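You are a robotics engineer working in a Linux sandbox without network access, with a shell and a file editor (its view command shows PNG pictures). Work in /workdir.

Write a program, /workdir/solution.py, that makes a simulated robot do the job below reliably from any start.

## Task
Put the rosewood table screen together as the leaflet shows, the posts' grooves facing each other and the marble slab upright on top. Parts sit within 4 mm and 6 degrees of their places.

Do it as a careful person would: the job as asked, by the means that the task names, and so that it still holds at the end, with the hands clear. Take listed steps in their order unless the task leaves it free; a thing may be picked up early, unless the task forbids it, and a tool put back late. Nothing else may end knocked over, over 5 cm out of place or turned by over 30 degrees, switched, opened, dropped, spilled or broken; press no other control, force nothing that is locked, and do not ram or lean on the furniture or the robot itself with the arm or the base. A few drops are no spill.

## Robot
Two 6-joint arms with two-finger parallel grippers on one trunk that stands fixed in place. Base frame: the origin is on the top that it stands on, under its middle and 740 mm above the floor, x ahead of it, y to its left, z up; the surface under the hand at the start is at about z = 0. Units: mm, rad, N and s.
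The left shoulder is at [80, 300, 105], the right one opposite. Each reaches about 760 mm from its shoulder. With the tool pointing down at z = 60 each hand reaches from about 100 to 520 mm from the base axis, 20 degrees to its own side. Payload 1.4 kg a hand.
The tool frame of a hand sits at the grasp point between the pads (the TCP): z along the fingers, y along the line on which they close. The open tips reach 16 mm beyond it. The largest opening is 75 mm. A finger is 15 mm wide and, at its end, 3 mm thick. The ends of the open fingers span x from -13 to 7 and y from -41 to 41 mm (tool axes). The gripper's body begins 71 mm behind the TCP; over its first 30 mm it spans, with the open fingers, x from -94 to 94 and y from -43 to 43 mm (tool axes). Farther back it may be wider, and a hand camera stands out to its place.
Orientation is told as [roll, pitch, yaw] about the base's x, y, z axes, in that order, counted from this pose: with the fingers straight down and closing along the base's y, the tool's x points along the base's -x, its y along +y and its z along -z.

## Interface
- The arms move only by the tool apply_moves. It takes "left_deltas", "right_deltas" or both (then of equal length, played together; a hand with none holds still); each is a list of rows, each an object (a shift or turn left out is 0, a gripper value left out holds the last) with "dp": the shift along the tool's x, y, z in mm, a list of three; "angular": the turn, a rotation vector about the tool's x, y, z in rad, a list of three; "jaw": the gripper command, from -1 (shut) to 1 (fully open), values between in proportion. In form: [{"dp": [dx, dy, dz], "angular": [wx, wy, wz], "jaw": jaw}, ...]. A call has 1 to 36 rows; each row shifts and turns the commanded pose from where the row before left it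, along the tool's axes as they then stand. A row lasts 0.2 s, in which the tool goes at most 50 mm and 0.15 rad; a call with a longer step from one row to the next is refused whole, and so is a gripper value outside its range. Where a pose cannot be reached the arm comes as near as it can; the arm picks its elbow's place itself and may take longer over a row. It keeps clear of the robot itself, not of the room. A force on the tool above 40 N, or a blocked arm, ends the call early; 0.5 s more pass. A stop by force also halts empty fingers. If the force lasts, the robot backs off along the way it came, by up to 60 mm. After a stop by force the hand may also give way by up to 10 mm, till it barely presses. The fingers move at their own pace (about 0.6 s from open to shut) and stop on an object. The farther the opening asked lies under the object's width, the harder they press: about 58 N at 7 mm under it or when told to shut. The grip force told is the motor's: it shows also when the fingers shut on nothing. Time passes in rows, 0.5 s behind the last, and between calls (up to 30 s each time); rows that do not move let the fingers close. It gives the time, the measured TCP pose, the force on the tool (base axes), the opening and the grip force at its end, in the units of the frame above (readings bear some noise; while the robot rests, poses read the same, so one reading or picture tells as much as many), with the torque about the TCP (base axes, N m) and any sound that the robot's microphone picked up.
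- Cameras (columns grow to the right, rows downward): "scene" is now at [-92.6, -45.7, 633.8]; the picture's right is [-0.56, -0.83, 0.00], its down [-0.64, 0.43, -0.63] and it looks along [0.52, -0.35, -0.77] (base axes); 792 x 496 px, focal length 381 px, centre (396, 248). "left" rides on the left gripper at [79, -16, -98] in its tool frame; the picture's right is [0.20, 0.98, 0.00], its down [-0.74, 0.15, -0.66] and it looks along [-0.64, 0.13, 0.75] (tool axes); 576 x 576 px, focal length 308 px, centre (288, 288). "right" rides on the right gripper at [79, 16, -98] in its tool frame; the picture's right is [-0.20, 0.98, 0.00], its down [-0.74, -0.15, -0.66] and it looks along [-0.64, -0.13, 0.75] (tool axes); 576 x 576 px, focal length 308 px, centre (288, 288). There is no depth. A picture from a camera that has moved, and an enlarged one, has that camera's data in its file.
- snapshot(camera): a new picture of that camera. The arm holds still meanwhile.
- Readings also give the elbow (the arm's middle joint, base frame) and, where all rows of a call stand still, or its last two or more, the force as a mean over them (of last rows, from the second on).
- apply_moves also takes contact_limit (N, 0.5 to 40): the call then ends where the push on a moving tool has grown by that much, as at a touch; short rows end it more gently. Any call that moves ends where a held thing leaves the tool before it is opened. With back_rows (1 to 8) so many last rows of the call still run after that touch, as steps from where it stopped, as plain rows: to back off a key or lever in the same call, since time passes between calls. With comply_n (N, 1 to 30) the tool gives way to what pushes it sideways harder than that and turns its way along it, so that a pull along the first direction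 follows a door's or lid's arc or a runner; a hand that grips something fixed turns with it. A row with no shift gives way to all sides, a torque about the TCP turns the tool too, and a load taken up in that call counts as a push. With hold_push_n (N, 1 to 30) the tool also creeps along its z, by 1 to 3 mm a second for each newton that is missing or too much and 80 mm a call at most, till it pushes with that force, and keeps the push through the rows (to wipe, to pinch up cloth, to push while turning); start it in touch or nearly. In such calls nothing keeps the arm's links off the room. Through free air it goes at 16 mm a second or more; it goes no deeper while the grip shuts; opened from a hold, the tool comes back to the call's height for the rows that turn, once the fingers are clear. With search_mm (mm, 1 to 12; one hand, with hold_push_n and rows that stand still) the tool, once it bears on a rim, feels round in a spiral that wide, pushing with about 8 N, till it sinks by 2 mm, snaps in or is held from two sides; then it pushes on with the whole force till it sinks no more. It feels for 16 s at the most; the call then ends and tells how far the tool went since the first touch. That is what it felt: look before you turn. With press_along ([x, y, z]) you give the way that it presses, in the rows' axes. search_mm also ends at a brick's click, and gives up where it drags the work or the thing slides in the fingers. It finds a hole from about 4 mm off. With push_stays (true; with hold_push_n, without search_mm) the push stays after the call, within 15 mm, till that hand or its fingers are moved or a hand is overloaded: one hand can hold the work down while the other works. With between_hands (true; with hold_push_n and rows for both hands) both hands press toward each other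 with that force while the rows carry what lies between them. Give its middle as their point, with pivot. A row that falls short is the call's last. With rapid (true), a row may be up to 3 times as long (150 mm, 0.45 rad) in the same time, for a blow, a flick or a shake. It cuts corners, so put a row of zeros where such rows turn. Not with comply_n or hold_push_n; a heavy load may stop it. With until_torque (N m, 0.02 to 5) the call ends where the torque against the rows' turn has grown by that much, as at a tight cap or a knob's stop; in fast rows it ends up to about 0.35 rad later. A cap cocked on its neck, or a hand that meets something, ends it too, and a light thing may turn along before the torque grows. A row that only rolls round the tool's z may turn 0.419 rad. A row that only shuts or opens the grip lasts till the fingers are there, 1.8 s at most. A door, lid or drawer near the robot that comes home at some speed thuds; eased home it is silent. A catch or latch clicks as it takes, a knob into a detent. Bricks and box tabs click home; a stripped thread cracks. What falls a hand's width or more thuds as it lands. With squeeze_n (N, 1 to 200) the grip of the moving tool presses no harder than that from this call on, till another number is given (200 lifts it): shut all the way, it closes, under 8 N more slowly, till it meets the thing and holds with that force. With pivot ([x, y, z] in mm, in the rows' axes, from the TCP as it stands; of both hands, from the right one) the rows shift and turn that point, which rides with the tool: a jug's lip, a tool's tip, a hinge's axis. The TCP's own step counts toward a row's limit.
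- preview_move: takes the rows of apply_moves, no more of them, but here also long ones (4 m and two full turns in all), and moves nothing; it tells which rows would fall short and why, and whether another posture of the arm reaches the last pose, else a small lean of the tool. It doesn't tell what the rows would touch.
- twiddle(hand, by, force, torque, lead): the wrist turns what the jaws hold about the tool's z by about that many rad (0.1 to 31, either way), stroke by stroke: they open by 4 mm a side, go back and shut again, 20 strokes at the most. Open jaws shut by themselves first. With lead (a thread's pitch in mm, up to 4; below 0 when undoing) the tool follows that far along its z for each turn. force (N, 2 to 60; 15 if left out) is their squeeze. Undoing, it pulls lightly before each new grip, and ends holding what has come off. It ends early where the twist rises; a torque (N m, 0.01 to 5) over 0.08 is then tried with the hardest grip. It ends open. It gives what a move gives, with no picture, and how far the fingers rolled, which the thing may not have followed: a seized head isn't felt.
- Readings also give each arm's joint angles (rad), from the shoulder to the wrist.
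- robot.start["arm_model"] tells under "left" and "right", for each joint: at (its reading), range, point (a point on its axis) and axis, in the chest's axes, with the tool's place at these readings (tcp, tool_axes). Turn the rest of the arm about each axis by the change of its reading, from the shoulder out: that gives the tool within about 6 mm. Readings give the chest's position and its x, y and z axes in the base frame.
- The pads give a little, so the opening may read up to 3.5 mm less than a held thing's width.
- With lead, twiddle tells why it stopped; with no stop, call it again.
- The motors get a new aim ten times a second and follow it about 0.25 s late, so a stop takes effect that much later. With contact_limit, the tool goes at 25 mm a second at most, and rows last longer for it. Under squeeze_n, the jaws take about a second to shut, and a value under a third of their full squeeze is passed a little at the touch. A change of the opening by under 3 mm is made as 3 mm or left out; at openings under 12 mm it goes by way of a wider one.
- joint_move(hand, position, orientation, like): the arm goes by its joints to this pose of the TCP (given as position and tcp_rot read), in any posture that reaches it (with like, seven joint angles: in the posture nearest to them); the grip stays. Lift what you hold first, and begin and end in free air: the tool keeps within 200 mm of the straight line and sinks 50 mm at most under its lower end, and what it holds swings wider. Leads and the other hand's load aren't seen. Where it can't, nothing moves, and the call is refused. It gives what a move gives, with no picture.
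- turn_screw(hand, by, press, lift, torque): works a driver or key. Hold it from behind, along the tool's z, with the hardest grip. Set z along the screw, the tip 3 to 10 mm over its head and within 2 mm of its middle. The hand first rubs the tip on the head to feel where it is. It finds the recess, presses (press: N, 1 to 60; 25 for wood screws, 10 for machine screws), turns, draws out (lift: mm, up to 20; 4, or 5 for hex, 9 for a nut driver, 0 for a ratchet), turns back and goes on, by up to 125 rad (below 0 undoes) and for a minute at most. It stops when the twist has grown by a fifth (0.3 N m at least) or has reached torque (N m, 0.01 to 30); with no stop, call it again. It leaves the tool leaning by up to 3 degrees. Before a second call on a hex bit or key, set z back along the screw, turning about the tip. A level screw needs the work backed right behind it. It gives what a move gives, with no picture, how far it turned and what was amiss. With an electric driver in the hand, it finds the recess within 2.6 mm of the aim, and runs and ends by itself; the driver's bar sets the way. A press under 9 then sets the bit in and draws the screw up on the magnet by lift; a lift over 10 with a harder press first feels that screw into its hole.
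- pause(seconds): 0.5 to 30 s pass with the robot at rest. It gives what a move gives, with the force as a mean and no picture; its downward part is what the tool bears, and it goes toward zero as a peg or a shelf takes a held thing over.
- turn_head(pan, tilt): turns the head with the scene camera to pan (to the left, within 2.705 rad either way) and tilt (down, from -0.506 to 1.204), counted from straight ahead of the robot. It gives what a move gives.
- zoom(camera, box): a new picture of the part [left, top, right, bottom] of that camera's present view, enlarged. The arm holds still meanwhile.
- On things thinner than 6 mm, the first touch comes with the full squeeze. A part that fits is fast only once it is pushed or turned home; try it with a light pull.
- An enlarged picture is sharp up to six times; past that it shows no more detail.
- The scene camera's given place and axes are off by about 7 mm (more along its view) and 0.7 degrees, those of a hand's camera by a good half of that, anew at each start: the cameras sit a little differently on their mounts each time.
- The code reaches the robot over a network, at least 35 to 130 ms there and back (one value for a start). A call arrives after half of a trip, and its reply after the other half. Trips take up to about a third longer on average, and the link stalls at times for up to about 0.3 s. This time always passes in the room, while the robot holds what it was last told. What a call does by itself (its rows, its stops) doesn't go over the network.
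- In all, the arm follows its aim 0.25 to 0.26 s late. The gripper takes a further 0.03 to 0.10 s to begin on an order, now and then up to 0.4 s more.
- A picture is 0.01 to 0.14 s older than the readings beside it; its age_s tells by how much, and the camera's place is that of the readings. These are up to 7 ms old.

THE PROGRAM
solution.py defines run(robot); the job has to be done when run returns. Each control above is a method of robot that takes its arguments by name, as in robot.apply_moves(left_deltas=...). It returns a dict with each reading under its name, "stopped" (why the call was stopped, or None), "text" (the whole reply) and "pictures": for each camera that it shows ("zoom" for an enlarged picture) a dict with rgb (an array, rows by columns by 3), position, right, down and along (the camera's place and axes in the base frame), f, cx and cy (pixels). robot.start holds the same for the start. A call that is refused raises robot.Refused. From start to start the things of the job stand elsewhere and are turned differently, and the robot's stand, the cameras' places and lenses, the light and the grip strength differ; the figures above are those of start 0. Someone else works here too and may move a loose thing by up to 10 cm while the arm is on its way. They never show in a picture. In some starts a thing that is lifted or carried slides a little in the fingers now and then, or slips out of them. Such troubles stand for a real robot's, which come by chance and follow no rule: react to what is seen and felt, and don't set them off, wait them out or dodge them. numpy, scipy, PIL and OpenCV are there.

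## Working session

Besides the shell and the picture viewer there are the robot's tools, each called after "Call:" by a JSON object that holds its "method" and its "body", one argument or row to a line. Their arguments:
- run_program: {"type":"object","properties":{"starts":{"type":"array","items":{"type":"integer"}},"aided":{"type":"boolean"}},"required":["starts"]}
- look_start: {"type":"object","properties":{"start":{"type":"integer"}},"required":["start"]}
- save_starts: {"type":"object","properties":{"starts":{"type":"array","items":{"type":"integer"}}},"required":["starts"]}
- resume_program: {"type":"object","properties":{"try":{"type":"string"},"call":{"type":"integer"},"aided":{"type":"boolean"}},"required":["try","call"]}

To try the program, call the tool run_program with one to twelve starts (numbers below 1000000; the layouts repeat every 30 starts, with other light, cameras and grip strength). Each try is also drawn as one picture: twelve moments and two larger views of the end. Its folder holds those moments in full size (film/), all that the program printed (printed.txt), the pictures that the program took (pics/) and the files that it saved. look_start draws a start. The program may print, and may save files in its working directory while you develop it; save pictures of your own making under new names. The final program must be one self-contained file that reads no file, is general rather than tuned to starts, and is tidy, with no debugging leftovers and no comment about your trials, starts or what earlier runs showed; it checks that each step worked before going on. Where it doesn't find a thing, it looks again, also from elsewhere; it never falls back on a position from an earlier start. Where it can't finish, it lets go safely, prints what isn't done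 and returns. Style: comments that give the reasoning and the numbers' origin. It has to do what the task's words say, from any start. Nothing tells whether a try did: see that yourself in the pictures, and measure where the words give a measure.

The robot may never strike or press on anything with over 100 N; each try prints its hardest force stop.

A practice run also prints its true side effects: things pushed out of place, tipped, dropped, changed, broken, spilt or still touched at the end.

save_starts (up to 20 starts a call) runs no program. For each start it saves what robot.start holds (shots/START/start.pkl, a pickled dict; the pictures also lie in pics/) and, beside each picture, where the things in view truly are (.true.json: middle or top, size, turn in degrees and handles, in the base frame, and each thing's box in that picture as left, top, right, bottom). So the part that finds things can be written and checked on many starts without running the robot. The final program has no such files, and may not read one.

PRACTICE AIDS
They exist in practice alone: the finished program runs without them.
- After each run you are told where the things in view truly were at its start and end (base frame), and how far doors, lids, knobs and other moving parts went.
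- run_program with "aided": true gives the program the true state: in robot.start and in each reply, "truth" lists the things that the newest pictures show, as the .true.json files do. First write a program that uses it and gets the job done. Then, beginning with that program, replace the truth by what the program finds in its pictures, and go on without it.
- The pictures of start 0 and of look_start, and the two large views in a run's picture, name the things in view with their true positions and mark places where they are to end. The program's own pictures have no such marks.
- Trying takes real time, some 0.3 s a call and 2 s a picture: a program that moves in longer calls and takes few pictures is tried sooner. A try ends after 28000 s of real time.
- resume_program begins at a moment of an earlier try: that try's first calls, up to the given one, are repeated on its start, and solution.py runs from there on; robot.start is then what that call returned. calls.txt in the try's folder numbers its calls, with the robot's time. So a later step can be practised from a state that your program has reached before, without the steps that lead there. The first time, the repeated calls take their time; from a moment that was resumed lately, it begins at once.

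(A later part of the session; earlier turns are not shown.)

```bash
cd /workdir; cat src/g_plan.py
```

```text
# ---------------------------------------------------------------------------------------------
# Where an arm has room
# ---------------------------------------------------------------------------------------------

TIGHT = 2.5            # least clearance of a hand that creeps, guided by a close look
ROOMY = 18.0           # clearance on the way: a moving arm trails its aim and cuts corners
SLACK_NOW, SLACK_LATER = 0.07, 0.13    # rad to spare in the joints, now and for later steps
WALL = 3000.0


def prisms_of(bodies):
    """Outline from above and height of each solid."""
    solids = [apply(pose, solid) for body, pose in bodies for solid in body.solids]
    return [(cv2.convexHull(solid[:, :2].astype(np.float32))[:, 0], solid[:, 2].max()) for solid in solids]


def bodies_of(scene, without=()):
    return [(shape_of(name), pose) for name, pose in scene.items() if name not in without]


def open_skin(side, grasp):
    return hand_skin(side, grasp.opening)


def laden_skin(side, grasp, name):
    return np.vstack([hand_skin(side, grasp.width), apply(inverse(grasp.pose), shape_of(name).skin)])


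class Space:
    """Obstacles as a relief with 1 mm cells.  Nothing here overhangs, so up is always free.

    `terraces` are nested outlines with the height that is to be kept inside them; outside the
    first there is wall.  `arm` is the linkage that is to move among the obstacles.
    """

    def __init__(self, prisms, terraces=(), arm=None):
        self.prisms, self.terraces, self.arm = sorted(prisms, key=lambda prism: prism[1]), terraces, arm
        outlines = np.vstack([outline for outline, _ in terraces or prisms])
        self.origin = outlines.min(0) - 45
        self.size = (outlines.max(0) + 45 - self.origin).astype(int)
        self.reliefs = {}

    def relief(self, margin):
        """Heights in tenths of a millimetre, grown by the margin."""
        if margin not in self.reliefs:
            heights = np.full(self.size[::-1], 10 * (WALL if self.terraces else -WALL), np.int16)
            for outline, top in self.terraces:
                cv2.fillConvexPoly(heights, (outline - self.origin).astype(np.int32), 10 * (top + margin))
            for outline, top in self.prisms:
                outline = np.round((outline - self.origin) * 8).astype(np.int32)
                cv2.fillConvexPoly(heights, outline, 10 * float(top + margin), shift=3)
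                cv2.polylines(heights, [outline], True, 10 * float(top + margin), int(2 * margin), shift=3)
            self.reliefs[margin] = heights
        return self.reliefs[margin]

    def clear(self, points, margin, table=True):
        """Whether all points (along the last axis but one) keep the margin, also from the table."""
        x = np.clip(points[..., 0] + (0.5 - self.origin[0]), 0, self.size[0] - 1).astype(int)
        y = np.clip(points[..., 1] + (0.5 - self.origin[1]), 0, self.size[1] - 1).astype(int)
        heights = self.relief(margin)[y, x] / 10
        return (points[..., 2] > (np.maximum(heights, margin) if table else heights)).all(-1)

    def tightness(self, side, grasp, hand):
        """Cost of how near the hand, shut or open, comes to anything."""
        skin = apply(hand, np.vstack([hand_skin(side, grasp.width), open_skin(side, grasp)]))
        cost = np.inf
        for margin, then in ((TIGHT, 3.0), (4.0, 1.0), (6.5, 0.0)):
            if skin[:, 2].min() < TIGHT or not self.clear(skin, margin, table=False):
                break
            cost = then
        return cost

    def fits(self, q, skin, margin, table=True):
        """Whether the arm, with these points on its tool, is in reach and clear, for each row of q."""
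        good = slack(q) > 0.03
        links = self.arm.links(q[good])
        arm = np.concatenate([apply(links[link], LINKS[link].skin[::3]) for link in (2, 3)], 1)
        good[good] = self.clear(apply(links[-1], skin), margin, table) & self.clear(arm, max(margin, ROOMY))
        return good

    def strain(self, hands, rise, least):
        """Cost of reaching each of these tool poses and of rising from it; infinite if impossible."""
        spare = np.minimum(*(slack(self.arm.joints(shift(z=z) @ hands)) for z in (0, rise)))
        far = np.linalg.norm(hands[..., :2, 3] - self.arm.base[:2, 3], axis=-1)
        # Far out the arm is softer and less exact.  Keeping to one arm saves getting to know the other.
        cost = 20 * np.maximum(0.28 - spare, 0) + np.maximum(far - 420, 0) / 80 + 0.5 * (self.arm.side == 'left')
        return np.where(spare > least, cost, np.inf)

    def reach(self, grasp, poses, rise, least, margin):
        """Cost of holding a part at each of many poses; the check of the clearance is coarse."""
        hands = poses @ grasp.pose
        cost = self.strain(hands, rise, least)
        good = np.isfinite(cost)
        skin = open_skin(self.arm.side, grasp)[::17]
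        good[good] = self.fits(self.arm.joints(hands[good]), skin, margin, table=False)
        return np.where(good, cost + grasp.cost, np.inf)

    def way_out(self, hand, skin):
        """Shifts to the corners of a way from a tight spot into free air, or None."""
        way = self.straight_way(hand, skin)
        if way is not None:
            return way[None]
        if self.fits(self.arm.joints(shift(z=[4]) @ hand), skin, TIGHT - 0.5)[0]:
            for rise in (40 * UP, 64 * UP):
                way = self.straight_way(shift(*rise) @ hand, skin)
                if way is not None:
                    return np.array([rise, rise + way])
        return None

    def straight_way(self, hand, skin):
        """The shift along a short straight way into free air, or None."""
        # The fingers close along a level line, and slide off a part at right angles to it.
        level = apply(turn(Z, np.array([0, 4, 1, 3, 5, 7, 2, 6]) * np.pi / 4), np.cross(hand[None, :3, 1], UP))[:, 0]
        ways = [UP] + [unit(way + rise * UP) for rise in (1.5, 0.5, 0) for way in level]
        found = []
        for way in ways:
            steps = np.arange(1, 45)[:, None] * 4.0 * way
            q = self.arm.joints(shift(*steps.T) @ hand)
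            for k in range(1, min([len(steps)] + [end for end, _ in found]), 2):
                if slack(q[k]) < 0.05 or not self.fits(q[k - 1:k + 1], skin, TIGHT - 0.5).all():
                    break
                if self.fits(q[k:k + 1], skin, ROOMY + 2)[0]:
                    found.append((k - 8, steps[k]))    # a later way has to be 30 mm shorter to win
                    break
        return found[-1][1] if found else None

    def route(self, start, goal, skin, margin):
        """Joint angles of the corners of a free way, or None."""
        ends = [start, goal]
        raised = [self.arm.joints(shift(z=z) @ self.arm.tool(q)) for q in ends for z in (40, 90, 150)]
        reared = [q + share * (np.r_[q[0], PARKED[1:4], q[4:]] - q) for q in ends for share in (0.35, 0.7, 1)]
        nodes = ends + [q for q in raised + reared + [np.r_[q[0], PARKED[1:]] for q in ends] if slack(q) > 0.05]

        @functools.cache
        def free(i, j):
            way = self.arm.between(nodes[i], nodes[j], 12)
            return all(self.fits(way[k::4], skin, margin).all() for k in (2, 0, 1, 3))

        def length(path):
            return sum(np.linalg.norm((nodes[a] - nodes[b]) * [1, 1, 1, 0.6, 0.5, 0.3]) + 0.1
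                       for a, b in zip(path, path[1:]))

        paths = [(0, *via, 1) for count in range(3) for via in itertools.permutations(range(2, len(nodes)), count)]
        for path in sorted(paths, key=length):
            if all(free(a, b) for a, b in zip(path, path[1:])):
                return [nodes[k] for k in path[1:]]
        return None


def grown(points, margin):
    """Outline from above of the points, with a margin round it."""
    ring = margin * np.array([[np.cos(a), np.sin(a)] for a in np.arange(16) * np.pi / 8])
    return cv2.convexHull((points[:, None, :2] + ring).reshape(-1, 2).astype(np.float32))[:, 0]


def inside(outline, points):
    normals = (np.roll(outline, -1, 0) - outline)[:, ::-1] * [-1, 1]
    return (points[..., :2] @ normals.T >= (outline * normals).sum(1)).all(-1)


class Room:
    """What is not part of the job: the robot's fixed parts, the resting arm, other kits and walls."""

    def __init__(self, belief, parked, first_reach):
        self.belief, self.parked, self.first_reach = belief, parked, first_reach
        self.known = np.zeros((0, 3))
        self.limits = self.top = self.terraces = None

    def widen(self, scene):
        """Table and room are convex, so all is safe that lies between things known to be safe."""
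        middle = np.mean([pose[:3, 3] for name, pose in scene.items() if kind_of(name) != 'leaflet'], 0)
        for name, pose in scene.items():
            if kind_of(name) != 'leaflet':
                self.known = np.vstack([self.known, apply(pose, shape_of(name).corners)])
            elif abs(inverse(pose)[0] @ [*middle, 1]) < 340:    # not the leaflet of the next kit
                self.known = np.vstack([self.known, apply(pose, box((-210, 210), [0], [0]))])
        # The robot stands on the table, too.  The things lie well inside the table's rim.
        feet = np.clip(self.known, [30, -300, 0], [30, 300, 0])
        points = np.vstack([self.known, feet])
        self.top = grown(points, 45)
        self.limits = grown(np.vstack([grown(points, 170), grown(self.first_reach, 30)]), 0)
        # Beyond this kit's place stands another: small blocks nearby, a column farther off.
        self.terraces = [(self.limits, 150.0), (grown(points, 170), 40.0), (self.top, -WALL)]

    def spots(self, step):
        """A grid of poses on the table, within good reach of an arm."""
        places = np.mgrid[100:560:step, -640:640:step].reshape(2, -1).T
        away = np.min([np.linalg.norm(places - arm.base[:2, 3], axis=1) for arm in NOMINAL.values()], 0)
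        places = places[inside(self.top, places) & (away < 440)]
        return (shift(*places.T)[:, None] @ turn(Z, np.arange(0, 360, 15) * DEG)).reshape(-1, 4, 4)

    def space(self, side, bodies):
        """The space for this arm, or for a thing on the table (side None)."""
        resting = [piece for other in SIDES if side not in (None, other)
                   for piece in self.belief.linkage(other).bodies(self.parked[other], WIDEST)]
        return Space(prisms_of(bodies + resting + self.belief.fixed_bodies()), self.terraces,
                     side and self.belief.linkage(side))


# ---------------------------------------------------------------------------------------------
# Planning.  Costs are on one scale, on which an extra pick and place is ten.
# ---------------------------------------------------------------------------------------------

HOVER = 8.0            # height over the mouth of a seat at which a part is lined up
LIFT_OUT = SLOT_DEPTH + HOVER
EXTRA_MOVE = 10.0
# Degrees by which the hand may lean sideways, as the pads will square the part up: away from the
# slab, which stands right beside the panel, or toward a part at the limit of its reach.
LEANS = {'panel': (0, 5, -5, 7, -7, 9, -9)}
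OUT_OF_REACH = 35.0    # a seat for which the stand will have to be dragged, with its parts in it

# One pick and place.  `hand` is the tool's pose at the pick and `goal` the part's at the end, both
# in the base frame; the part is let go `drop` above the goal, which lies in `seat`, if in any.
# `ways` lead into free air: from the pick, from the lifted part, from the entry and from the goal.
Move = namedtuple('Move', 'name side grasp hand goal seat drop ways', defaults=[None])
NO_MOVE = (np.inf, None)


def entry_of(name, pose, seated):
    """Where a part waits before it goes down to this pose; a bracket also keeps off its post."""
    kind = kind_of(name)
    if not seated:
        return shift(z=LIFT_OUT) @ pose
    return shift(z=TRAVEL[kind] + HOVER) @ pose @ shift(x=-4.0 * (kind == 'bracket'))


def frame_of(seats):
    """The stand with parts in these seats, in its own frame."""
    return Space(prisms_of(bodies_of({'stand': np.eye(4), **{seat: SEATS[seat] for seat in seats}})))


def free_ways(*ends):
    """The ways into free air from these (space, pose of the hand, skin); None if one is blocked."""
    ways = []
    for space, hand, skin in ends:
        ways.append(space.way_out(hand, skin))
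        if ways[-1] is None:
            return None
    return ways


def cheapest(options):
    """Tuples that begin with a cost: the finite ones, cheapest first."""
    return sorted((option for option in options if np.isfinite(option[0])), key=lambda option: option[0])


class Planner:
    """Finds the next move for one state of the work.

    `scene` has the poses of all things; `standing` tells which part stands in which seat, and
    `filled` which of these seats are done (a post may stand in its mortise but face wrongly).
    A way to hold a thing is a `key`, (side, number of the grasp); `failed` lists the
    (name, side, grasp) that have led to trouble.
    """

    def __init__(self, room, scene, standing, filled, failed):
        self.room, self.scene, self.standing, self.filled, self.failed = room, scene, standing, filled, failed
        self.assembly = frozenset(['stand', *standing.values()])
        self.low = frozenset(name for name in scene if kind_of(name) in ('post', 'rail')) - self.assembly
        self.spaces, self.known_picks, self.known_ways = {}, {}, {}
        self.to_fill = sorted((seat for seat in SEATS if seat not in filled), key=lambda seat: seat not in standing)
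        # The leaflet's order is kept, but the seats of one kind may be filled in any order.
        self.next_seats = [seat for seat in self.to_fill if kind_of(seat) == kind_of(self.to_fill[0])]
        if self.to_fill[0] in standing:
            del self.next_seats[1:]

    def moved(self, name, goal):
        """The planner for the same state with one thing elsewhere."""
        change, family = goal @ inverse(self.scene[name]), self.assembly if name == 'stand' else [name]
        scene = {other: change @ pose if other in family else pose for other, pose in self.scene.items()}
        return Planner(self.room, scene, self.standing, self.filled, self.failed)

    def space(self, side, without=frozenset()):
        if (side, without) not in self.spaces:
            self.spaces[side, without] = self.room.space(side, bodies_of(self.scene, without))
        return self.spaces[side, without]

    def parts_for(self, seat):
        if seat in self.standing:
            return [self.standing[seat]]
        return [name for name in self.scene if kind_of(name) == kind_of(seat) and name not in self.assembly]

    def gone_by(self, seat):
        """The things that will have left their present places by this seat's turn."""
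        return frozenset(name for name in self.scene if kind_of(name) in ORDER[:ORDER.index(kind_of(seat))])

    def picks(self, name, gone=frozenset()):
        """{key: (cost, tool pose)} for taking a thing from where it is."""
< truncated lines 289-300 >
            for cost, hand in cheapest(zip(costs, hands)):
                if cost < found.get(key, NO_MOVE)[0]:
                    cost += space.tightness(side, grasp, hand)
                    if cost < found.get(key, NO_MOVE)[0]:
                        found[key] = cost, hand
        return found

    def rest_of(self, name):
        """How a thing can be set down on the table for a new grip; None if it cannot."""
        kind, pose = kind_of(name), self.scene[name]
        if kind not in RESTS or name in self.standing.values():
            return None
        # A post stays on the side it lies on: the fingers cannot get under it to roll it.
        return shift(*-(pose @ [*shape_of(name).centre, 1])[:2]) @ pose if kind == 'post' else RESTS[kind][0]

    def table_keys(self, name):
        """The ways to hold a thing that keep the hand off the table when it rests there."""
        rest = self.rest_of(name)
        return [(side, number) for side in SIDES for number, grasp in enumerate(GRASPS[kind_of(name)])
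                if rest is not None and apply(rest @ grasp.pose, open_skin(side, grasp))[:, 2].min() > TIGHT]

    def beginnings(self, name, gone):
        """{key: rough cost} of getting a thing into the hand, at once or with a new grip."""
        costs = {key: cost for key, (cost, _) in self.picks(name, gone).items()}
        return {**{key: EXTRA_MOVE + 2 + min(costs.values(), default=np.inf) for key in self.table_keys(name)}, **costs}

    def holds(self, seat, pose, present, stands, keys, least):
        """{key: (cost for each pose of the stand, drop)} for holding a part at a pose on the stand."""
        kind, frame, found = kind_of(seat), frame_of(present), {}
        for side, number in keys:
            grasp, space = GRASPS[kind][number], self.space(side, self.assembly | self.gone_by(seat) | self.low)
            # Between the posts the hand cannot always follow a panel or rail right down.
            for drop in range(0, 37 if kind in ('panel', 'rail') else 1, 4):
                end = shift(z=drop) @ pose
                tight = frame.tightness(side, grasp, end @ grasp.pose)
                if np.isfinite(tight):
                    cost = space.reach(grasp, stands @ end, TRAVEL[kind] + HOVER + 14 - drop, least, 100 * least)
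                    found[side, number] = cost + tight + drop / 6, drop
                    break
        return found

    def endings(self, seat, present, stands, keys, least):
        """Options (cost for each pose of the stand, key, pose on the stand, drop) for a seat."""
        kind = kind_of(seat)
        poses = [(SEATS[seat] @ symmetry, 0.0) for symmetry in SYMMETRIES[kind]]
        if kind == 'post' and seat not in self.standing:
            # A hand that has raised a post is on its groove's side, where the other post may be.
            # The tenon is square, so the post can be set in facing away and turned afterwards.
            tops = [(side, n) for side in SIDES for n, grasp in enumerate(GRASPS[kind]) if grasp.pose[2, 3] > 105]
            right = self.holds(seat, SEATS[seat], present, stands, tops, least)
            for wrong in SEATS[seat] @ turn(Z, np.array([90, -90, 180]) * DEG):
                twists = [cost + right[key][0] for key, (cost, _) in
                          self.holds(seat, wrong, present, stands, right, least).items()]
                if twists:
                    poses.append((wrong, EXTRA_MOVE + np.min(twists, 0)))
        return [(cost + extra, key, pose, drop) for pose, extra in poses
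                for key, (cost, drop) in self.holds(seat, pose, present, stands, keys, least).items()]

    def ways_out(self, name, key):
        """The ways into free air from a pick, for the open hand and the laden one; None if blocked."""
        if (name, key) not in self.known_ways:
            side, grasp, hand = key[0], GRASPS[kind_of(name)][key[1]], self.picks(name)[key][1]
            lifted = entry_of(name, hand @ inverse(grasp.pose), name in self.standing.values()) @ grasp.pose
            self.known_ways[name, key] = free_ways(
                (self.space(side), hand, open_skin(side, grasp)),
                (self.space(side, frozenset([name])), lifted, laden_skin(side, grasp, name)))
        return self.known_ways[name, key]

    def takeable(self, name, options, count):
        """The first few options (cost, key, ...) whose picks have a way out."""
        return itertools.islice((option for option in options if self.ways_out(name, option[1])), count)

    def first_passable(self, name, options, seat, helps=bool):
        """(cost, move) for the cheapest of the options (cost, key, goal, drop) that has free ways."""
        for cost, key, goal, drop in self.takeable(name, cheapest(options), 10):
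            side, grasp, hand = key[0], GRASPS[kind_of(name)][key[1]], self.picks(name)[key][1]
            during, laden = self.space(side, frozenset([name])), laden_skin(side, grasp, name)
            after = self.room.space(side, bodies_of({**self.scene, name: goal}))
            entry = entry_of(name, goal, bool(seat)) @ grasp.pose
            ways_in = free_ways((during, entry, laden),
                                (after, shift(z=drop) @ goal @ grasp.pose, open_skin(side, grasp)))
            if ways_in:
                move = Move(name, side, grasp, hand, goal, seat, drop, self.ways_out(name, key) + ways_in)
                lifted = entry_of(name, hand @ inverse(grasp.pose), name in self.standing.values()) @ grasp.pose
                start, end = (during.arm.joints(shift(*way[-1]) @ at) for way, at in zip(move.ways[1:3], (lifted, entry)))
                if during.route(start, end, laden[::5], 12.0) and helps(move):
                    return cost, move
        return NO_MOVE

    def is_free(self, name, poses, margin, without=frozenset()):
        """Whether the table is free for a thing at each of these poses."""
        skin = apply(poses, shape_of(name).skin[::5])
        return (self.space(None, without | {name}).clear(skin, margin, table=False)
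                & inside(self.room.top, skin[:, ::5]).all(1))

    def at_table(self, name, key, poses):
        space = self.space(key[0], frozenset([name]))
        return space.reach(GRASPS[kind_of(name)][key[1]], poses, LIFT_OUT + 12, SLACK_LATER, 14.0)

    def lay(self, name, poses, then, helps=bool):
        """(cost, move) that sets a thing down at one of the poses; `then` is what follows on each."""
        poses, then, options = poses[np.isfinite(then)], then[np.isfinite(then)], []
        keys = set(self.table_keys(name))
        picks = cheapest((cost, key) for key, (cost, _) in self.picks(name).items() if key in keys)
        for cost, key in self.takeable(name, picks, 12):
            costs = cost + self.at_table(name, key, poses) + then
            options += [(costs[k], key, poses[k], 0) for k in np.argsort(costs)[:8:4]]
        return self.first_passable(name, options, None, helps)

    def relay(self, name, worth, future, helps=bool):
        """(cost, move) that sets a thing down where it can be taken with a better grip.

        `worth` tells for each key what the rest costs; `future` is the planner for that time.
        """
        wanted = cheapest((worth.get(key, np.inf), key) for key in self.table_keys(name))[:12]
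        if not wanted:
            return NO_MOVE
        poses = self.room.spots(30) @ self.rest_of(name)
        poses = poses[self.is_free(name, poses, 25.0) & future.is_free(name, poses, 25.0)]
        then = np.min([cost + future.at_table(name, key, poses) for cost, key in wanted], 0)
        far = np.linalg.norm(poses[:, :3, 3] - self.scene[name][:3, 3], axis=1)
        return self.lay(name, poses, EXTRA_MOVE + then + far / 150, helps)

    def options_for(self, seat, present):
        """Options (cost, key, goal, drop) for a seat with the stand where it is, and the best for each key."""
        stand, names = self.scene['stand'], self.parts_for(seat)
        keys = {key for name in names for key in [*self.picks(name), *self.table_keys(name)]}
        options = cheapest((cost[0], key, stand @ pose, drop) for cost, key, pose, drop in
                           self.endings(seat, present, stand[None], sorted(keys), SLACK_NOW))
        return options, {key: cost for cost, key, _, _ in reversed(options)}

    def set_in(self, name, seat, options):
        """(cost, move) that takes a part straight to a seat by one of these options."""
        picks = self.picks(name)
        return self.first_passable(name, [(picks[key][0] + cost, key, *more)
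                                          for cost, key, *more in options if key in picks], seat)

    def part_move(self):
        """The best move that brings a next part toward its seat with the stand where it is, or None."""
        tasks, seats = [], self.next_seats
        if not self.standing:
            # The bare stand is the same after half a turn; the order of its two seats matters.
            seats = [seats[self.outlook(self.scene['stand'] @ BOTH_WAYS, SLACK_NOW + 0.02).argmin()]]
        for seat in seats:
            options, worth = self.options_for(seat, [other for other in self.standing if other != seat])
            tasks += [(options[0][0], name, seat, options, worth) for name in self.parts_for(seat) if options]
        best = NO_MOVE
        for least, name, seat, options, _ in cheapest(tasks):
            if least < best[0]:
                best = min(best, self.set_in(name, seat, options), key=lambda found: found[0])
        for least, name, seat, options, worth in cheapest(tasks):
            if least + 1.5 * EXTRA_MOVE < best[0]:
                cost, move = self.relay(name, worth, self,
                                        lambda move: self.moved(name, move.goal).set_in(name, seat, options)[1])
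                if cost + 0.5 * EXTRA_MOVE < best[0]:
                    return move
        return best[1]

    def outlook(self, stands, least):
        """Cost of the rest of the job for each pose of the stand."""
        total, can_go_on, present = 0, False, list(self.filled)
        for seat in self.to_fill:
            starts = [self.beginnings(name, self.gone_by(seat)) for name in self.parts_for(seat)]
            options = self.endings(seat, present, stands, sorted({key for start in starts for key in start}), least)
            # Any of the loose parts may be the one that is left for this seat.
            cost = np.mean([np.min([np.full(len(stands), OUT_OF_REACH)] + [start[key] + cost for cost, key, _, _ in options
                                                                          if key in start], 0) for start in starts], 0)
            total, present = total + cost, present + [seat]
            can_go_on |= (cost < OUT_OF_REACH) & (seat in self.next_seats[:4 if self.standing else 1])
        return np.where(can_go_on, total, np.inf)

    def better_places(self, go_on_here):
        """Poses for the stand that are worth the move, their costs, and the things that lie there."""
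        here, stands = self.scene['stand'], self.room.spots(20)
        stands = stands[self.is_free('stand', stands, 14.0, self.assembly | self.low)]
        skin = apply(stands, SHAPES['stand'].skin[::5])
        blocks = {name: ~Space(prisms_of([(shape_of(name), self.scene[name])])).clear(skin, 14.0, table=False)
                  for name in self.low}
        offsets = inverse(here) @ stands
        effort = np.linalg.norm(offsets[:, :2, 3], axis=1) / 100 + np.abs(np.arctan2(offsets[:, 1, 0], offsets[:, 0, 0]))
        costs = self.outlook(stands, SLACK_LATER) + EXTRA_MOVE * (1 + sum(blocks.values()))
        costs += effort * (4.0 if self.standing else 0.2)
        worthwhile = costs < (self.outlook(here @ BOTH_WAYS, SLACK_NOW + 0.02).min() if go_on_here else np.inf)
        order = np.argsort(costs)[:worthwhile.sum()]
        return stands[order], costs[order], [[name for name in blocks if blocks[name][k]] for k in order]

    def lift_stand(self, goal):
        """The first move that carries the bare stand to the goal, or None."""
        goals = goal @ BOTH_WAYS
        worth = {key: self.at_table('stand', key, goals).min() for key in self.table_keys('stand')}
        return self.lay('stand', goals, np.zeros(2))[1] or self.relay(
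            'stand', worth, self, lambda move: self.moved('stand', move.goal).lay('stand', goals, np.zeros(2))[1])[1]

    def drag_stand(self, goal):
        """The first of at most three moves that drag the stand with its parts to the goal, or None."""
        start, frame = self.scene['stand'], Space(prisms_of(bodies_of({seat: SEATS[seat] for seat in self.standing})))
        way = np.concatenate([start[None], straight(start, goal, 10, 0.05)])
        if not self.is_free('stand', way[2:], 4.0, self.assembly).all():
            return None
        legs = [(self.space(side, self.assembly).reach(grasp, way, 20.0, SLACK_NOW + 0.03, 8.0)
                 + frame.tightness(side, grasp, grasp.pose), side, grasp) for side in SIDES for grasp in DRAG_GRASPS]
        at, first = 0, None
        for _ in range(3):
            ends = [at + np.isinf(np.append(costs[at:], np.inf)).argmax() - 1 for costs, _, _ in legs]
            best = max(range(len(legs)), key=lambda k: (ends[k], -legs[k][0][at:ends[k] + 1].max(initial=0)))
            if ends[best] <= at:
                return None
            at, (_, side, grasp) = ends[best], legs[best]
            first = first or Move('stand', side, grasp, start @ grasp.pose, way[at], None, 0)
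            if at == len(way) - 1:
                ways = free_ways(*((state.space(first.side), state.scene['stand'] @ first.grasp.pose, open_skin(*first[1:3]))
                                   for state in (self, self.moved('stand', first.goal))))
                return ways and first._replace(ways=[ways[0], None, None, ways[1]])
        return None

    def next_move(self, may_move_stand):
        """The best move now, or None.  Once it bears a part the stand is moved only if it has to be."""
        move = self.part_move()
        if move and (self.standing or not may_move_stand):
            return move
        tried = []
        for goal, _, in_the_way in zip(*self.better_places(bool(move))):
            if len(tried) > 25:
                break
            if any(far < 25 and angle < 0.2 for far, angle in (gap(goal, other) for other in tried)):
                continue
            tried.append(goal)
            future = self.moved('stand', goal)
            if in_the_way:
                seat = next(seat for seat in self.to_fill if kind_of(seat) == kind_of(in_the_way[0]))
                first = self.relay(in_the_way[0], future.options_for(seat, list(self.filled))[1], future)[1]
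            else:
                first = self.drag_stand(goal) if self.standing else self.lift_stand(goal)
            if first and (in_the_way or future.part_move()):
                return first
        return move
```

```bash
cd /workdir; sed -n 286,302p src/g_plan.py; cat src/j_job.py
```

```text
    def picks(self, name, gone=frozenset()):
        """{key: (cost, tool pose)} for taking a thing from where it is."""
        if (name, gone) in self.known_picks:
            return self.known_picks[name, gone]
        found = self.known_picks[name, gone] = {}
        leans = np.array(LEANS.get(kind_of(name), [0]) if name not in self.assembly else [0])
        for side, (number, grasp) in itertools.product(SIDES, enumerate(GRASPS[kind_of(name)])):
            space, key = self.space(side, gone | {name}), (side, number)
            hand = self.scene[name] @ grasp.pose
            pads = shift(*(hand @ shift(z=10))[:3, 3]) @ turn(Z, np.arctan2(hand[1, 1], hand[0, 1]) - np.pi / 2)
            raised = shift(z=(grasp.opening / 2 + 4) * np.abs(leans) * DEG)    # the lower finger keeps its height
            hands = raised @ pads @ turn(X, leans * DEG) @ inverse(pads) @ hand
            costs = space.strain(hands, LIFT_OUT + 12, SLACK_NOW) + np.abs(leans) / 2
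            costs += 4 * sum(tried[:2] == (name, side) and tried[2] is grasp for tried in self.failed)
            for cost, hand in cheapest(zip(costs, hands)):
                if cost < found.get(key, NO_MOVE)[0]:
# ---------------------------------------------------------------------------------------------
# The job
# ---------------------------------------------------------------------------------------------

PRACTICE_VIEWS = 6
PUSH = 2.5             # N; enough to overcome the joints' friction and slide down a chamfer
# Where a part that has landed on a rim is tried, and how widely it is rubbed there: (x, y, radius).
# A chamfer catches it from 1.5 mm off.  For a bar, x is the way that frees it from a post's top.
PEG_TRIES = ((0, 0, 1.6), (0, 0, 2.4), (0, 0, 3.2), (-3.5, 0, 2.4), (1.5, 3.5, 2.4), (1.5, -3.5, 2.4),
             (-2.5, 4.5, 2.4), (-2.5, -4.5, 2.4), (4.5, 0, 2.4), (-6.5, 0, 2.4))
BAR_TRIES = ((0, 0, 3), (1.5, 2.5, 3), (1.5, -2.5, 3), (4, 0, 4), (2, 5, 3), (2, -5, 3), (6.5, 0, 5), (9, 0, 5))
# A bar has under 1 mm of play lengthwise, so it goes in one end first: slanted, and moved aside
# so that the shoulder is clear of the post while the tenon is still over the groove.
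SLANT, ASIDE = 3.5 * DEG, 2.2
LEAN = spread([0.15, 0.15, 0.05], np.array([0.7, 0.7, 1.2]))    # of a post in its mortise
SEATED = 3.0, 4.5 * DEG    # three quarters of what the task allows
MOST_STEPS, MOST_TROUBLES = 45, 12

# A place for a part: its pose in the parent's frame, how far above that it is let go, and the
# ways from there into free air for the laden hand and for the open one.
Spot = namedtuple('Spot', 'parent pose drop laden_way open_way')
# A stretch of the way down: poses of the hand, the leading point in the tool frame, how far that
# point may be left above its goal, and the (shift, sways) to be tried if it is left higher.
Stage = namedtuple('Stage', 'way point allowed tries')


class Job:
    def __init__(self, robot):
        self.robot, self.belief = robot, Belief()
        self.arms = {side: Arm(robot, self.belief, side) for side in SIDES}
        self.eyes = Eyes(robot, self.belief, self.arms)
        self.room = self.working = None
        self.practised, self.failed = set(), []
        self.steps = self.stand_moves = self.troubles = 0

    # ----- Getting about

    def space(self, side):
        return self.room.space(side, bodies_of(self.belief.scene()))

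    def skin(self, side):
        """The hand as it is now, with what it holds."""
        held = [apply(self.belief.local[name], shape_of(name).skin) for name in self.belief.family(side)[1:]]
        return np.vstack([hand_skin(side, round(self.arms[side].opening())), *held])

    def go(self, side, q):
        for _ in range(3):
            if self.arms[side].travel(self.space(side), q, self.skin(side), (ROOMY, 12.0, 6.0)):
                return
            self.arms[side].rear()
        raise Trouble(f'the {side} arm finds no free way')

    def use(self, side):
        """Only one arm is out at a time."""
        if self.working not in (None, side):
            self.go(self.working, self.room.parked[self.working])
        self.working = side

    def wake(self):
        """Draw both arms in, out of the head camera's way."""
        parked, reach = {}, []
        for side, arm in self.arms.items():
            start = arm.joints()
            parked[side] = np.r_[start[0], PARKED[1:]]
            reach += [apply(pose, body.corners) for q in (start, parked[side])
                      for body, pose in NOMINAL[side].bodies(q, WIDEST)]
            # Up first: the hand may start right behind the slab.
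            arm.swing([start - [0, 0.3, 0, 0, 0, 0], parked[side]])
            self.eyes.mount(side)
        self.room = Room(self.belief, parked, np.vstack(reach))

    def withdraw(self):
        """From wherever the working arm is: set down what it holds, back out and draw it in."""
        if self.working is None:
            return
        side, belief = self.working, self.belief
        arm = self.arms[side]
        for name in belief.family(side)[1:]:
            if arm.opening() > 3.0:
                lowest = self.eyes.corners([name])[:, 2].min()
                self.lower(arm, descent(shift(z=-lowest) @ arm.pose(), np.zeros(3), lowest))
            self.eyes.forget(name)
        belief.load[side] = NO_LOAD
        if arm.squeezing:
            arm.set_opening(min(arm.opening() + 12, WIDEST))
        self.back_out(arm)
        self.use(None)

    def back_out(self, arm):
        space, skin = self.space(arm.side), self.skin(arm.side)
        for _ in range(4):
            if space.clear(apply(arm.pose(), skin), ROOMY):
                return
            way = space.way_out(arm.pose(), skin)
            if way is not None:
                return arm.line(along(way, arm.pose()), 5.0)
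            arm.rear()

    # ----- Finding things

    def take_stock(self):
        """Check what is known and find what is missing: with the head's camera, then with a hand's."""
        self.eyes.review()
        self.eyes.survey()
        if 'stand' in self.belief.parent or 'holder' in self.belief.parent:
            self.room.widen(self.belief.scene())
            self.look_round()
        if self.eyes.lacking():
            raise Trouble(f"not found: {', '.join(self.eyes.lacking())}")
        self.room.widen(self.belief.scene())

    def look_round(self):
        """Look into the head camera's blind spots, beginning near the things that are known."""
        table = np.mgrid[0:600:30, -630:631:30, 5:6].reshape(3, -1).T.astype(float)
        table = table[inside(self.room.limits, table)]
        middle = self.belief.pose('stand' if 'stand' in self.belief.parent else 'holder')[:3, 3]
        worth = np.exp(-np.linalg.norm(table - middle, axis=1) / 200) * (0.1 + self.eyes.hidden(table))
        for _ in range(6):
            if not self.eyes.lacking():
                return
            options = []
            for side in SIDES:
                q = self.free_postures(side)
                merit = self.eyes.in_sight(side, q, table) @ worth
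                options.append((merit.max(), side, q[np.argsort(-merit)]))
            _, side, q = max(options, key=lambda option: option[0])
            self.peek(side, q)
            worth[self.eyes.in_sight(side, self.arms[side].joints()[None], table)[0]] *= 0.25

    def free_postures(self, side):
        """Random postures with the hand pointing down and so clear that the arm's errors do not matter."""
        random, space, found = np.random.default_rng(self.troubles), self.space(side), []
        for _ in range(15):
            q = random.uniform(JOINT_LOW + 0.2, JOINT_HIGH - 0.2, (10000, 6))
            tools = NOMINAL[side].tool(q)
            q = q[(tools[:, 2, 2] < -0.4) & (np.abs(tools[:, 2, 3] - 180) < 80)
                  & (np.abs(NOMINAL[side].joints(tools) - q).max(1) < 1e-6)]
            found.append(q[space.fits(q, hand_skin(side, WIDEST)[::9], 45.0)])
        return np.vstack(found)

    def peek(self, side, postures):
        """Look from the first of the postures that the arm can get to."""
        self.use(side)
        space = self.space(side)
        if any(self.arms[side].travel(space, q, hand_skin(side, WIDEST), (35.0, ROOMY)) for q in postures[:20]):
            self.eyes.glance(side)

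    def practise(self, side):
        """Look at the stand or the holder from very different postures, to learn the arm's errors."""
        q = self.free_postures(side)
        marks = np.array([self.belief.pose(name)[:3, 3] + 20 * UP for name in ('stand', 'holder')])
        q = q[self.eyes.in_sight(side, q, marks).any(1)]
        chosen = [WORKING_POSTURE]
        for _ in range(min(PRACTICE_VIEWS, len(q))):
            chosen.append(q[np.min([np.linalg.norm(q - other, axis=1) for other in chosen], 0).argmax()])
        del chosen[0]
        while chosen:
            here = self.arms[side].joints()
            nearest = chosen.pop(np.argmin([np.linalg.norm(here - other) for other in chosen]))
            self.peek(side, q[np.argsort(np.linalg.norm(q - nearest, axis=1))])
        self.practised.add(side)

    def must_see(self, side, names, extras=()):
        """Look with the hand's camera; what is not there, nor for the head's camera, is lost."""
        for name, seen in self.eyes.look(side, [*extras, *names]).items():
            if seen is False and name in names and not self.eyes.look('scene', [name])[name]:
                if self.belief.parent[name] != side:
                    self.eyes.forget(name)
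                raise Trouble(f'the {name} is not where it was')

    # ----- Handling

    def grip(self, move, spot):
        name, side, grasp = move[:3]
        arm, belief = self.arms[side], self.belief
        names = [spot.parent, name] if spot.parent else [name]
        on_part, way = inverse(belief.pose(name)) @ move.hand, spot.open_way

        def hand(back=0.0):
            return shift(*back * unit(way[0])) @ belief.pose(name) @ on_part

        arm.set_opening(grasp.opening)
        self.go(side, arm.joints_for(along(way, hand())[-1]))
        self.must_see(side, names)
        arm.line([*along(way, hand())[-2::-1], hand(22.0)], 10.0)
        self.must_see(side, names)
        arm.settle(hand(RUN_UP), way[0], 1.2)
        arm.line(hand())
        if np.linalg.norm(arm.miss(hand())) > 2.0:
            arm.learn(hand())
            arm.line(hand())
        arm.set_opening(0.0)
        if not holds(arm, grasp):
            raise Trouble(f'the grip on the {name} is {arm.opening():.0f} mm wide')
        belief.hand_over(name, side, grasp.pose)

    def lift(self, move, spot):
        """Take the held part straight up out of the spot, and on into free air."""
        name, side = move[:2]
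        arm, belief = self.arms[side], self.belief
        belief.load[side] = WEIGHTS[kind_of(name)], belief.local[name][:3] @ [*shape_of(name).centre, 1]
        entry = entry_of(name, belief.pose(spot.parent) @ spot.pose, spot.parent == 'stand')
        start, way = arm.pose(), belief.pose(name)[:3, Z] if spot.parent == 'holder' else UP    # it may lean there
        lifted = shift(*way * (max(entry[2, 3] - belief.pose(name)[2, 3], 0) + 3)) @ start
        arm.line([start, lifted])
        if spot.parent == 'stand' and any(self.eyes.has_risen(camera, 'stand') for camera in (side, 'scene')):
            arm.line(start)
            self.let_go(move, spot)
            raise Trouble(f'the {name} sticks in the stand')
        arm.line(along(spot.laden_way, lifted), 8.0)
        self.must_see(side, [name])

    def rub(self, arm, hand, point, hop, sways):
        """Rub a part that has stopped short, with a light push straight down.

        The `sways` are three twists about the point, in the base's axes; the first two go round
        in an ellipse.  Friction would hold the part back, so it gets to a new place by a `hop`.
        """
        here = shift(z=-arm.miss(hand, point)[2]) @ hand
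        if hop:
            arm.line([shift(z=6) @ arm.pose(), shift(z=6) @ here, here])
        angles, middle = np.linspace(0, 3 * np.pi, 16), shift(*here[:3] @ [*point, 1])
        ease = np.minimum(1, np.minimum(angles, angles[::-1]) / 1.5)
        motions = (ease * [np.cos(angles), np.sin(angles), np.sin(angles * 5 / 3)]).T @ sways
        arm.line([middle @ twist(motion) @ inverse(middle) @ here for motion in motions], CREEP, PUSH, point)

    def lower(self, arm, stages):
        """Creep down through the stages, until the part stops short and no try helps."""
        aside = np.eye(4)
        for way, point, allowed, tries in stages:
            arm.line(aside @ way)
            first, tries = aside, list(tries)
            while -arm.miss(aside @ way[-1], point)[2] > allowed:
                if not tries:
                    return
                step, sways = tries.pop(0)
                aside = shift(*step) @ first
                self.rub(arm, aside @ way[-1], point, step.any(), sways)

    def way_down(self, name, spot):
        """The hand's pose over a spot and the stages from there, as things are now believed to be."""
        belief, depth = self.belief, depth_of(name, spot)
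        goal, held = belief.pose(spot.parent) @ spot.pose, belief.local[name]
        hand, (lengthwise, across, _) = goal @ inverse(held), goal[:3, :3].T
        foot = apply(inverse(hand), np.r_[goal[:2, 3], apply(goal, shape_of(name).corners)[:, 2].min()][None])[0]
        over, none = shift(z=depth + HOVER) @ hand, np.zeros(3)
        if spot.parent is None:
            return over, descent(hand, foot, 0.0)
        if spot.parent == 'holder' or name not in BARS:
            tries = [(x * lengthwise + y * across, radius * np.diag([1, 1, 0, 0, 0, 1.3 * DEG])[[0, 1, 5]])
                     for x, y, radius in PEG_TRIES]
            mouth = Stage([shift(z=depth - 5.5) @ hand], foot, 3.0, tries)
            return over, [mouth, *descent(hand, foot, depth - 5.5, tries[:3])]
        # The posts may lean a little, so the bar is lined up with the mouths of their grooves.
        ends = np.array([(inverse(goal) @ belief.pose(post) @ [POST_X - GROOVE_X, 0, POST_LENGTH, 1])[:2]
                         for post in self.posts()])
        span = ends[0] - ends[1]
        mouths = goal @ shift(*ends.mean(0), depth) @ turn(Z, np.arctan(span[1] / span[0]))
        near = np.sign(inverse(held)[0, 0])    # the end on the camera's side goes first
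        aside, rise = near * (ASIDE + max(GROOVE_X - abs(span[0]) / 2, 0)), TENON_X * SLANT
        over, first, home, second = (mouths @ shift(x, 0, z) @ turn(Y, near * SLANT) @ inverse(held) for x, z in (
            (-aside, rise + HOVER), (-aside, rise - 5), (aside, rise - 5), (aside, -rise - 5)))
        stages = [Stage(way, held[:3] @ [end * TENON_X, 0, 0, 1], 2.8,
                        [(y * across - x * end * lengthwise, np.outer([0, radius, 0], [*across, *none]))
                         for x, y, radius in BAR_TRIES]) for way, end in (([first], near), ([home, second], -near))]
        # In the grooves it can only bind, like a drawer; then it is rocked.
        rocks = [(none, size * np.array([[*across, *none], [*none, *across * DEG], [*none, *lengthwise * DEG / 2]]))
                 for size in (2.0, 3.0, 4.0)]
        stages.append(Stage([mouths @ shift(z=-18) @ inverse(held)], foot, 5.0, rocks))
        return over, stages + descent(shift(z=spot.drop) @ hand, foot, depth - 18 - spot.drop, rocks)

    def posts(self):
        return [name for name in self.belief.family('stand') if kind_of(name) == 'post']

    def put(self, move, spot):
        """Carry the held part to a spot and let it down; tells whether it went home."""
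        name, side = move[:2]
        arm, belief = self.arms[side], self.belief
        names = [name, spot.parent] if spot.parent else [name]
        posts = self.posts() if spot.parent == 'stand' and kind_of(name) in BARS else []
        if posts:
            # Whatever has touched the posts may have tipped or righted them.
            for seat, post in self.progress()[0].items():
                if post in posts:
                    belief.put(post, 'stand', SEATS[seat], LEAN)
            self.eyes.look('scene', [*posts, 'stand'])

        def entry():
            pose = entry_of(name, belief.pose(spot.parent) @ spot.pose, spot.parent == 'stand')
            return pose @ inverse(belief.local[name])

        def line_up():
            over, stages = self.way_down(name, spot)
            arm.settle(over, UP, 1.0 if spot.parent else 2.0, stages[0].point)

        self.go(side, arm.joints_for(along(spot.laden_way, entry())[-1]))
        self.must_see(side, names, posts)
        arm.line([*along(spot.laden_way, entry())[-2::-1], shift(z=6) @ entry()], 8.0)
        if spot.parent:
            self.must_see(side, names, posts)
            line_up()
            # The hand's camera judges distance along its view poorly; the head's looks across it.
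            self.eyes.look('scene', names)
        self.must_see(side, names, posts)
        line_up()
        self.lower(arm, self.way_down(name, spot)[1])
        # Once it is well in, it is let go even if it binds: it sinks by itself, or can be pressed later.
        height = (belief.pose(name) - belief.pose(spot.parent) @ spot.pose)[2, 3]
        return height < max(depth_of(name, spot) - (14.0 if posts else 7.5), 4.0)

    def let_go(self, move, spot):
        name, side, grasp = move[:3]
        arm, belief = self.arms[side], self.belief
        belief.load[side], end = NO_LOAD, arm.pose()
        arm.line(end)    # takes the push off
        belief.put(name, spot.parent, spot.pose, spread(0.2, 0.2))
        belief.loosen(name, 0.1 * self.eyes.freedoms(name)[0])
        arm.set_opening(grasp.opening)
        arm.line(shift(*20 * unit(spot.open_way[0])) @ end)
        arm.line(along(spot.open_way, end), 8.0)
        self.must_see(side, [spot.parent, name] if spot.parent else [name])

    def carry(self, move, source, target):
        """Take the held part to the target; if it will not go in, back to where it came from."""
        arm, at = self.arms[move.side], source
        for spot in (target, target, source):
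            try:
                if at:
                    self.lift(move, at)
                else:
                    self.back_out(arm)
                at = None
                if spot.parent in (None, *self.belief.parent):
                    at = spot
                    if self.put(move, spot):
                        break
                    print(f'The {move.name} does not go home.')
            except Trouble as trouble:
                if not holds(arm, move.grasp):
                    raise
                print(f'Trouble: {trouble}.')
                at = None
        else:
            raise Trouble(f'the {move.name} can be put nowhere')
        self.let_go(move, spot)
        if spot is source:
            raise Trouble(f'the {move.name} had to be put back')

    def drag(self, move, target):
        """Slide the stand with its parts to the target."""
        arm, belief = self.arms[move.side], self.belief
        start = belief.pose('stand')
        way = np.concatenate([start[None], straight(start, target.pose, 20, 0.1)]) @ inverse(belief.local['stand'])
        try:
            arm.line(np.concatenate([shift(z=1) @ way, way[-1:]]), 6.0)
        finally:
            pose = belief.pose('stand')
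            pose = shift(*pose[:2, 3]) @ turn(Z, np.arctan2(pose[1, 0], pose[0, 0]))
            belief.put('stand', None, pose, on_table('stand', pose, 4, 3))
        self.let_go(move, target._replace(pose=pose))

    # ----- The whole

    def progress(self):
        """Which part stands in which seat, and which of these seats are done."""
        standing, filled = {}, set()
        for name in self.belief.family('stand')[1:]:
            pose, kind = self.belief.local[name], kind_of(name)
            seat = min((seat for seat in SEATS if kind_of(seat) == kind), key=lambda seat: gap(SEATS[seat], pose)[0])
            standing[seat] = name
            # The slab cannot get home without taking the panel and the rail there.
            if kind in ('panel', 'rail') or any(np.less(gap(SEATS[seat] @ symmetry, pose), SEATED).all()
                                                for symmetry in SYMMETRIES[kind]):
                filled.add(seat)
        return standing, filled

    def undone(self):
        return [seat for seat in SEATS if seat not in self.progress()[1]]

    def step(self):
        """Plan the next move from what is believed now, and make it."""
        belief, (standing, filled) = self.belief, self.progress()
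        self.steps += 1
        move = Planner(self.room, belief.scene(), standing, filled, self.failed).next_move(self.stand_moves < 4)
        if move is None:
            raise Trouble('no way is found to go on')
        self.use(move.side)
        if move.side not in self.practised:
            return self.practise(move.side)
        origin, parent = belief.parent[move.name], 'stand' if move.seat else None
        source = Spot(origin, inverse(belief.pose(origin)) @ move.hand @ inverse(move.grasp.pose), 0, *move.ways[1::-1])
        target = Spot(parent, inverse(belief.pose(parent)) @ move.goal, move.drop, *move.ways[2:])
        self.stand_moves += move.name == 'stand'
        # A grasp that has led to trouble costs more the next time.
        self.failed.append((move.name, move.side, move.grasp))
        self.grip(move, source)
        if move.name == 'stand' and standing:
            self.drag(move, target)
        elif move.name == 'slab' and origin == 'stand':
            self.lower(self.arms[move.side], self.way_down('slab', target)[1][-1:])
            self.let_go(move, target)
        else:
            self.carry(move, source, target)
        self.failed.pop()

    def work(self):
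        """Step by step; after any trouble, and at the end, draw back and see how things stand."""
        while self.troubles < MOST_TROUBLES:
            try:
                self.withdraw()
                self.take_stock()
                if not self.undone() or self.steps >= MOST_STEPS:
                    return
                while self.undone() and self.steps < MOST_STEPS:
                    self.step()
            except (Trouble, self.robot.Refused) as trouble:
                self.troubles += 1
                print(f'Trouble: {trouble}.')


def along(way, pose):
    """The pose moved to each corner of a way."""
    return shift(*way.T) @ pose


def depth_of(name, spot):
    """How far a part goes into a spot."""
    return {None: 0.0, 'holder': SLOT_DEPTH, 'stand': TRAVEL.get(kind_of(name))}[spot.parent]


def descent(hand, point, height, tries=()):
    """Stages from this height down to a pose of the hand, and a little beyond.

    The arm is so soft that an aim even a whole stage below a touch presses with under 10 N.
    """
    heights = np.linspace(height, -2.5, int(max(height + 2.5, 0) / 15) + 2)[1:]
    return [Stage([shift(z=z) @ hand], point, 5.0, tries) for z in heights]


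def holds(arm, grasp):
    """The pads give by up to 3.5 mm."""
    return -3.5 < arm.opening() - grasp.width < 2.0


def run(robot):
    job = Job(robot)
    try:
        job.wake()
        job.work()
        job.withdraw()
    except Trouble as trouble:
        print(f'Trouble: {trouble}.')
    print(f"Not done: {', '.join(job.undone())}." if job.undone() else 'The screen is put together.')
```

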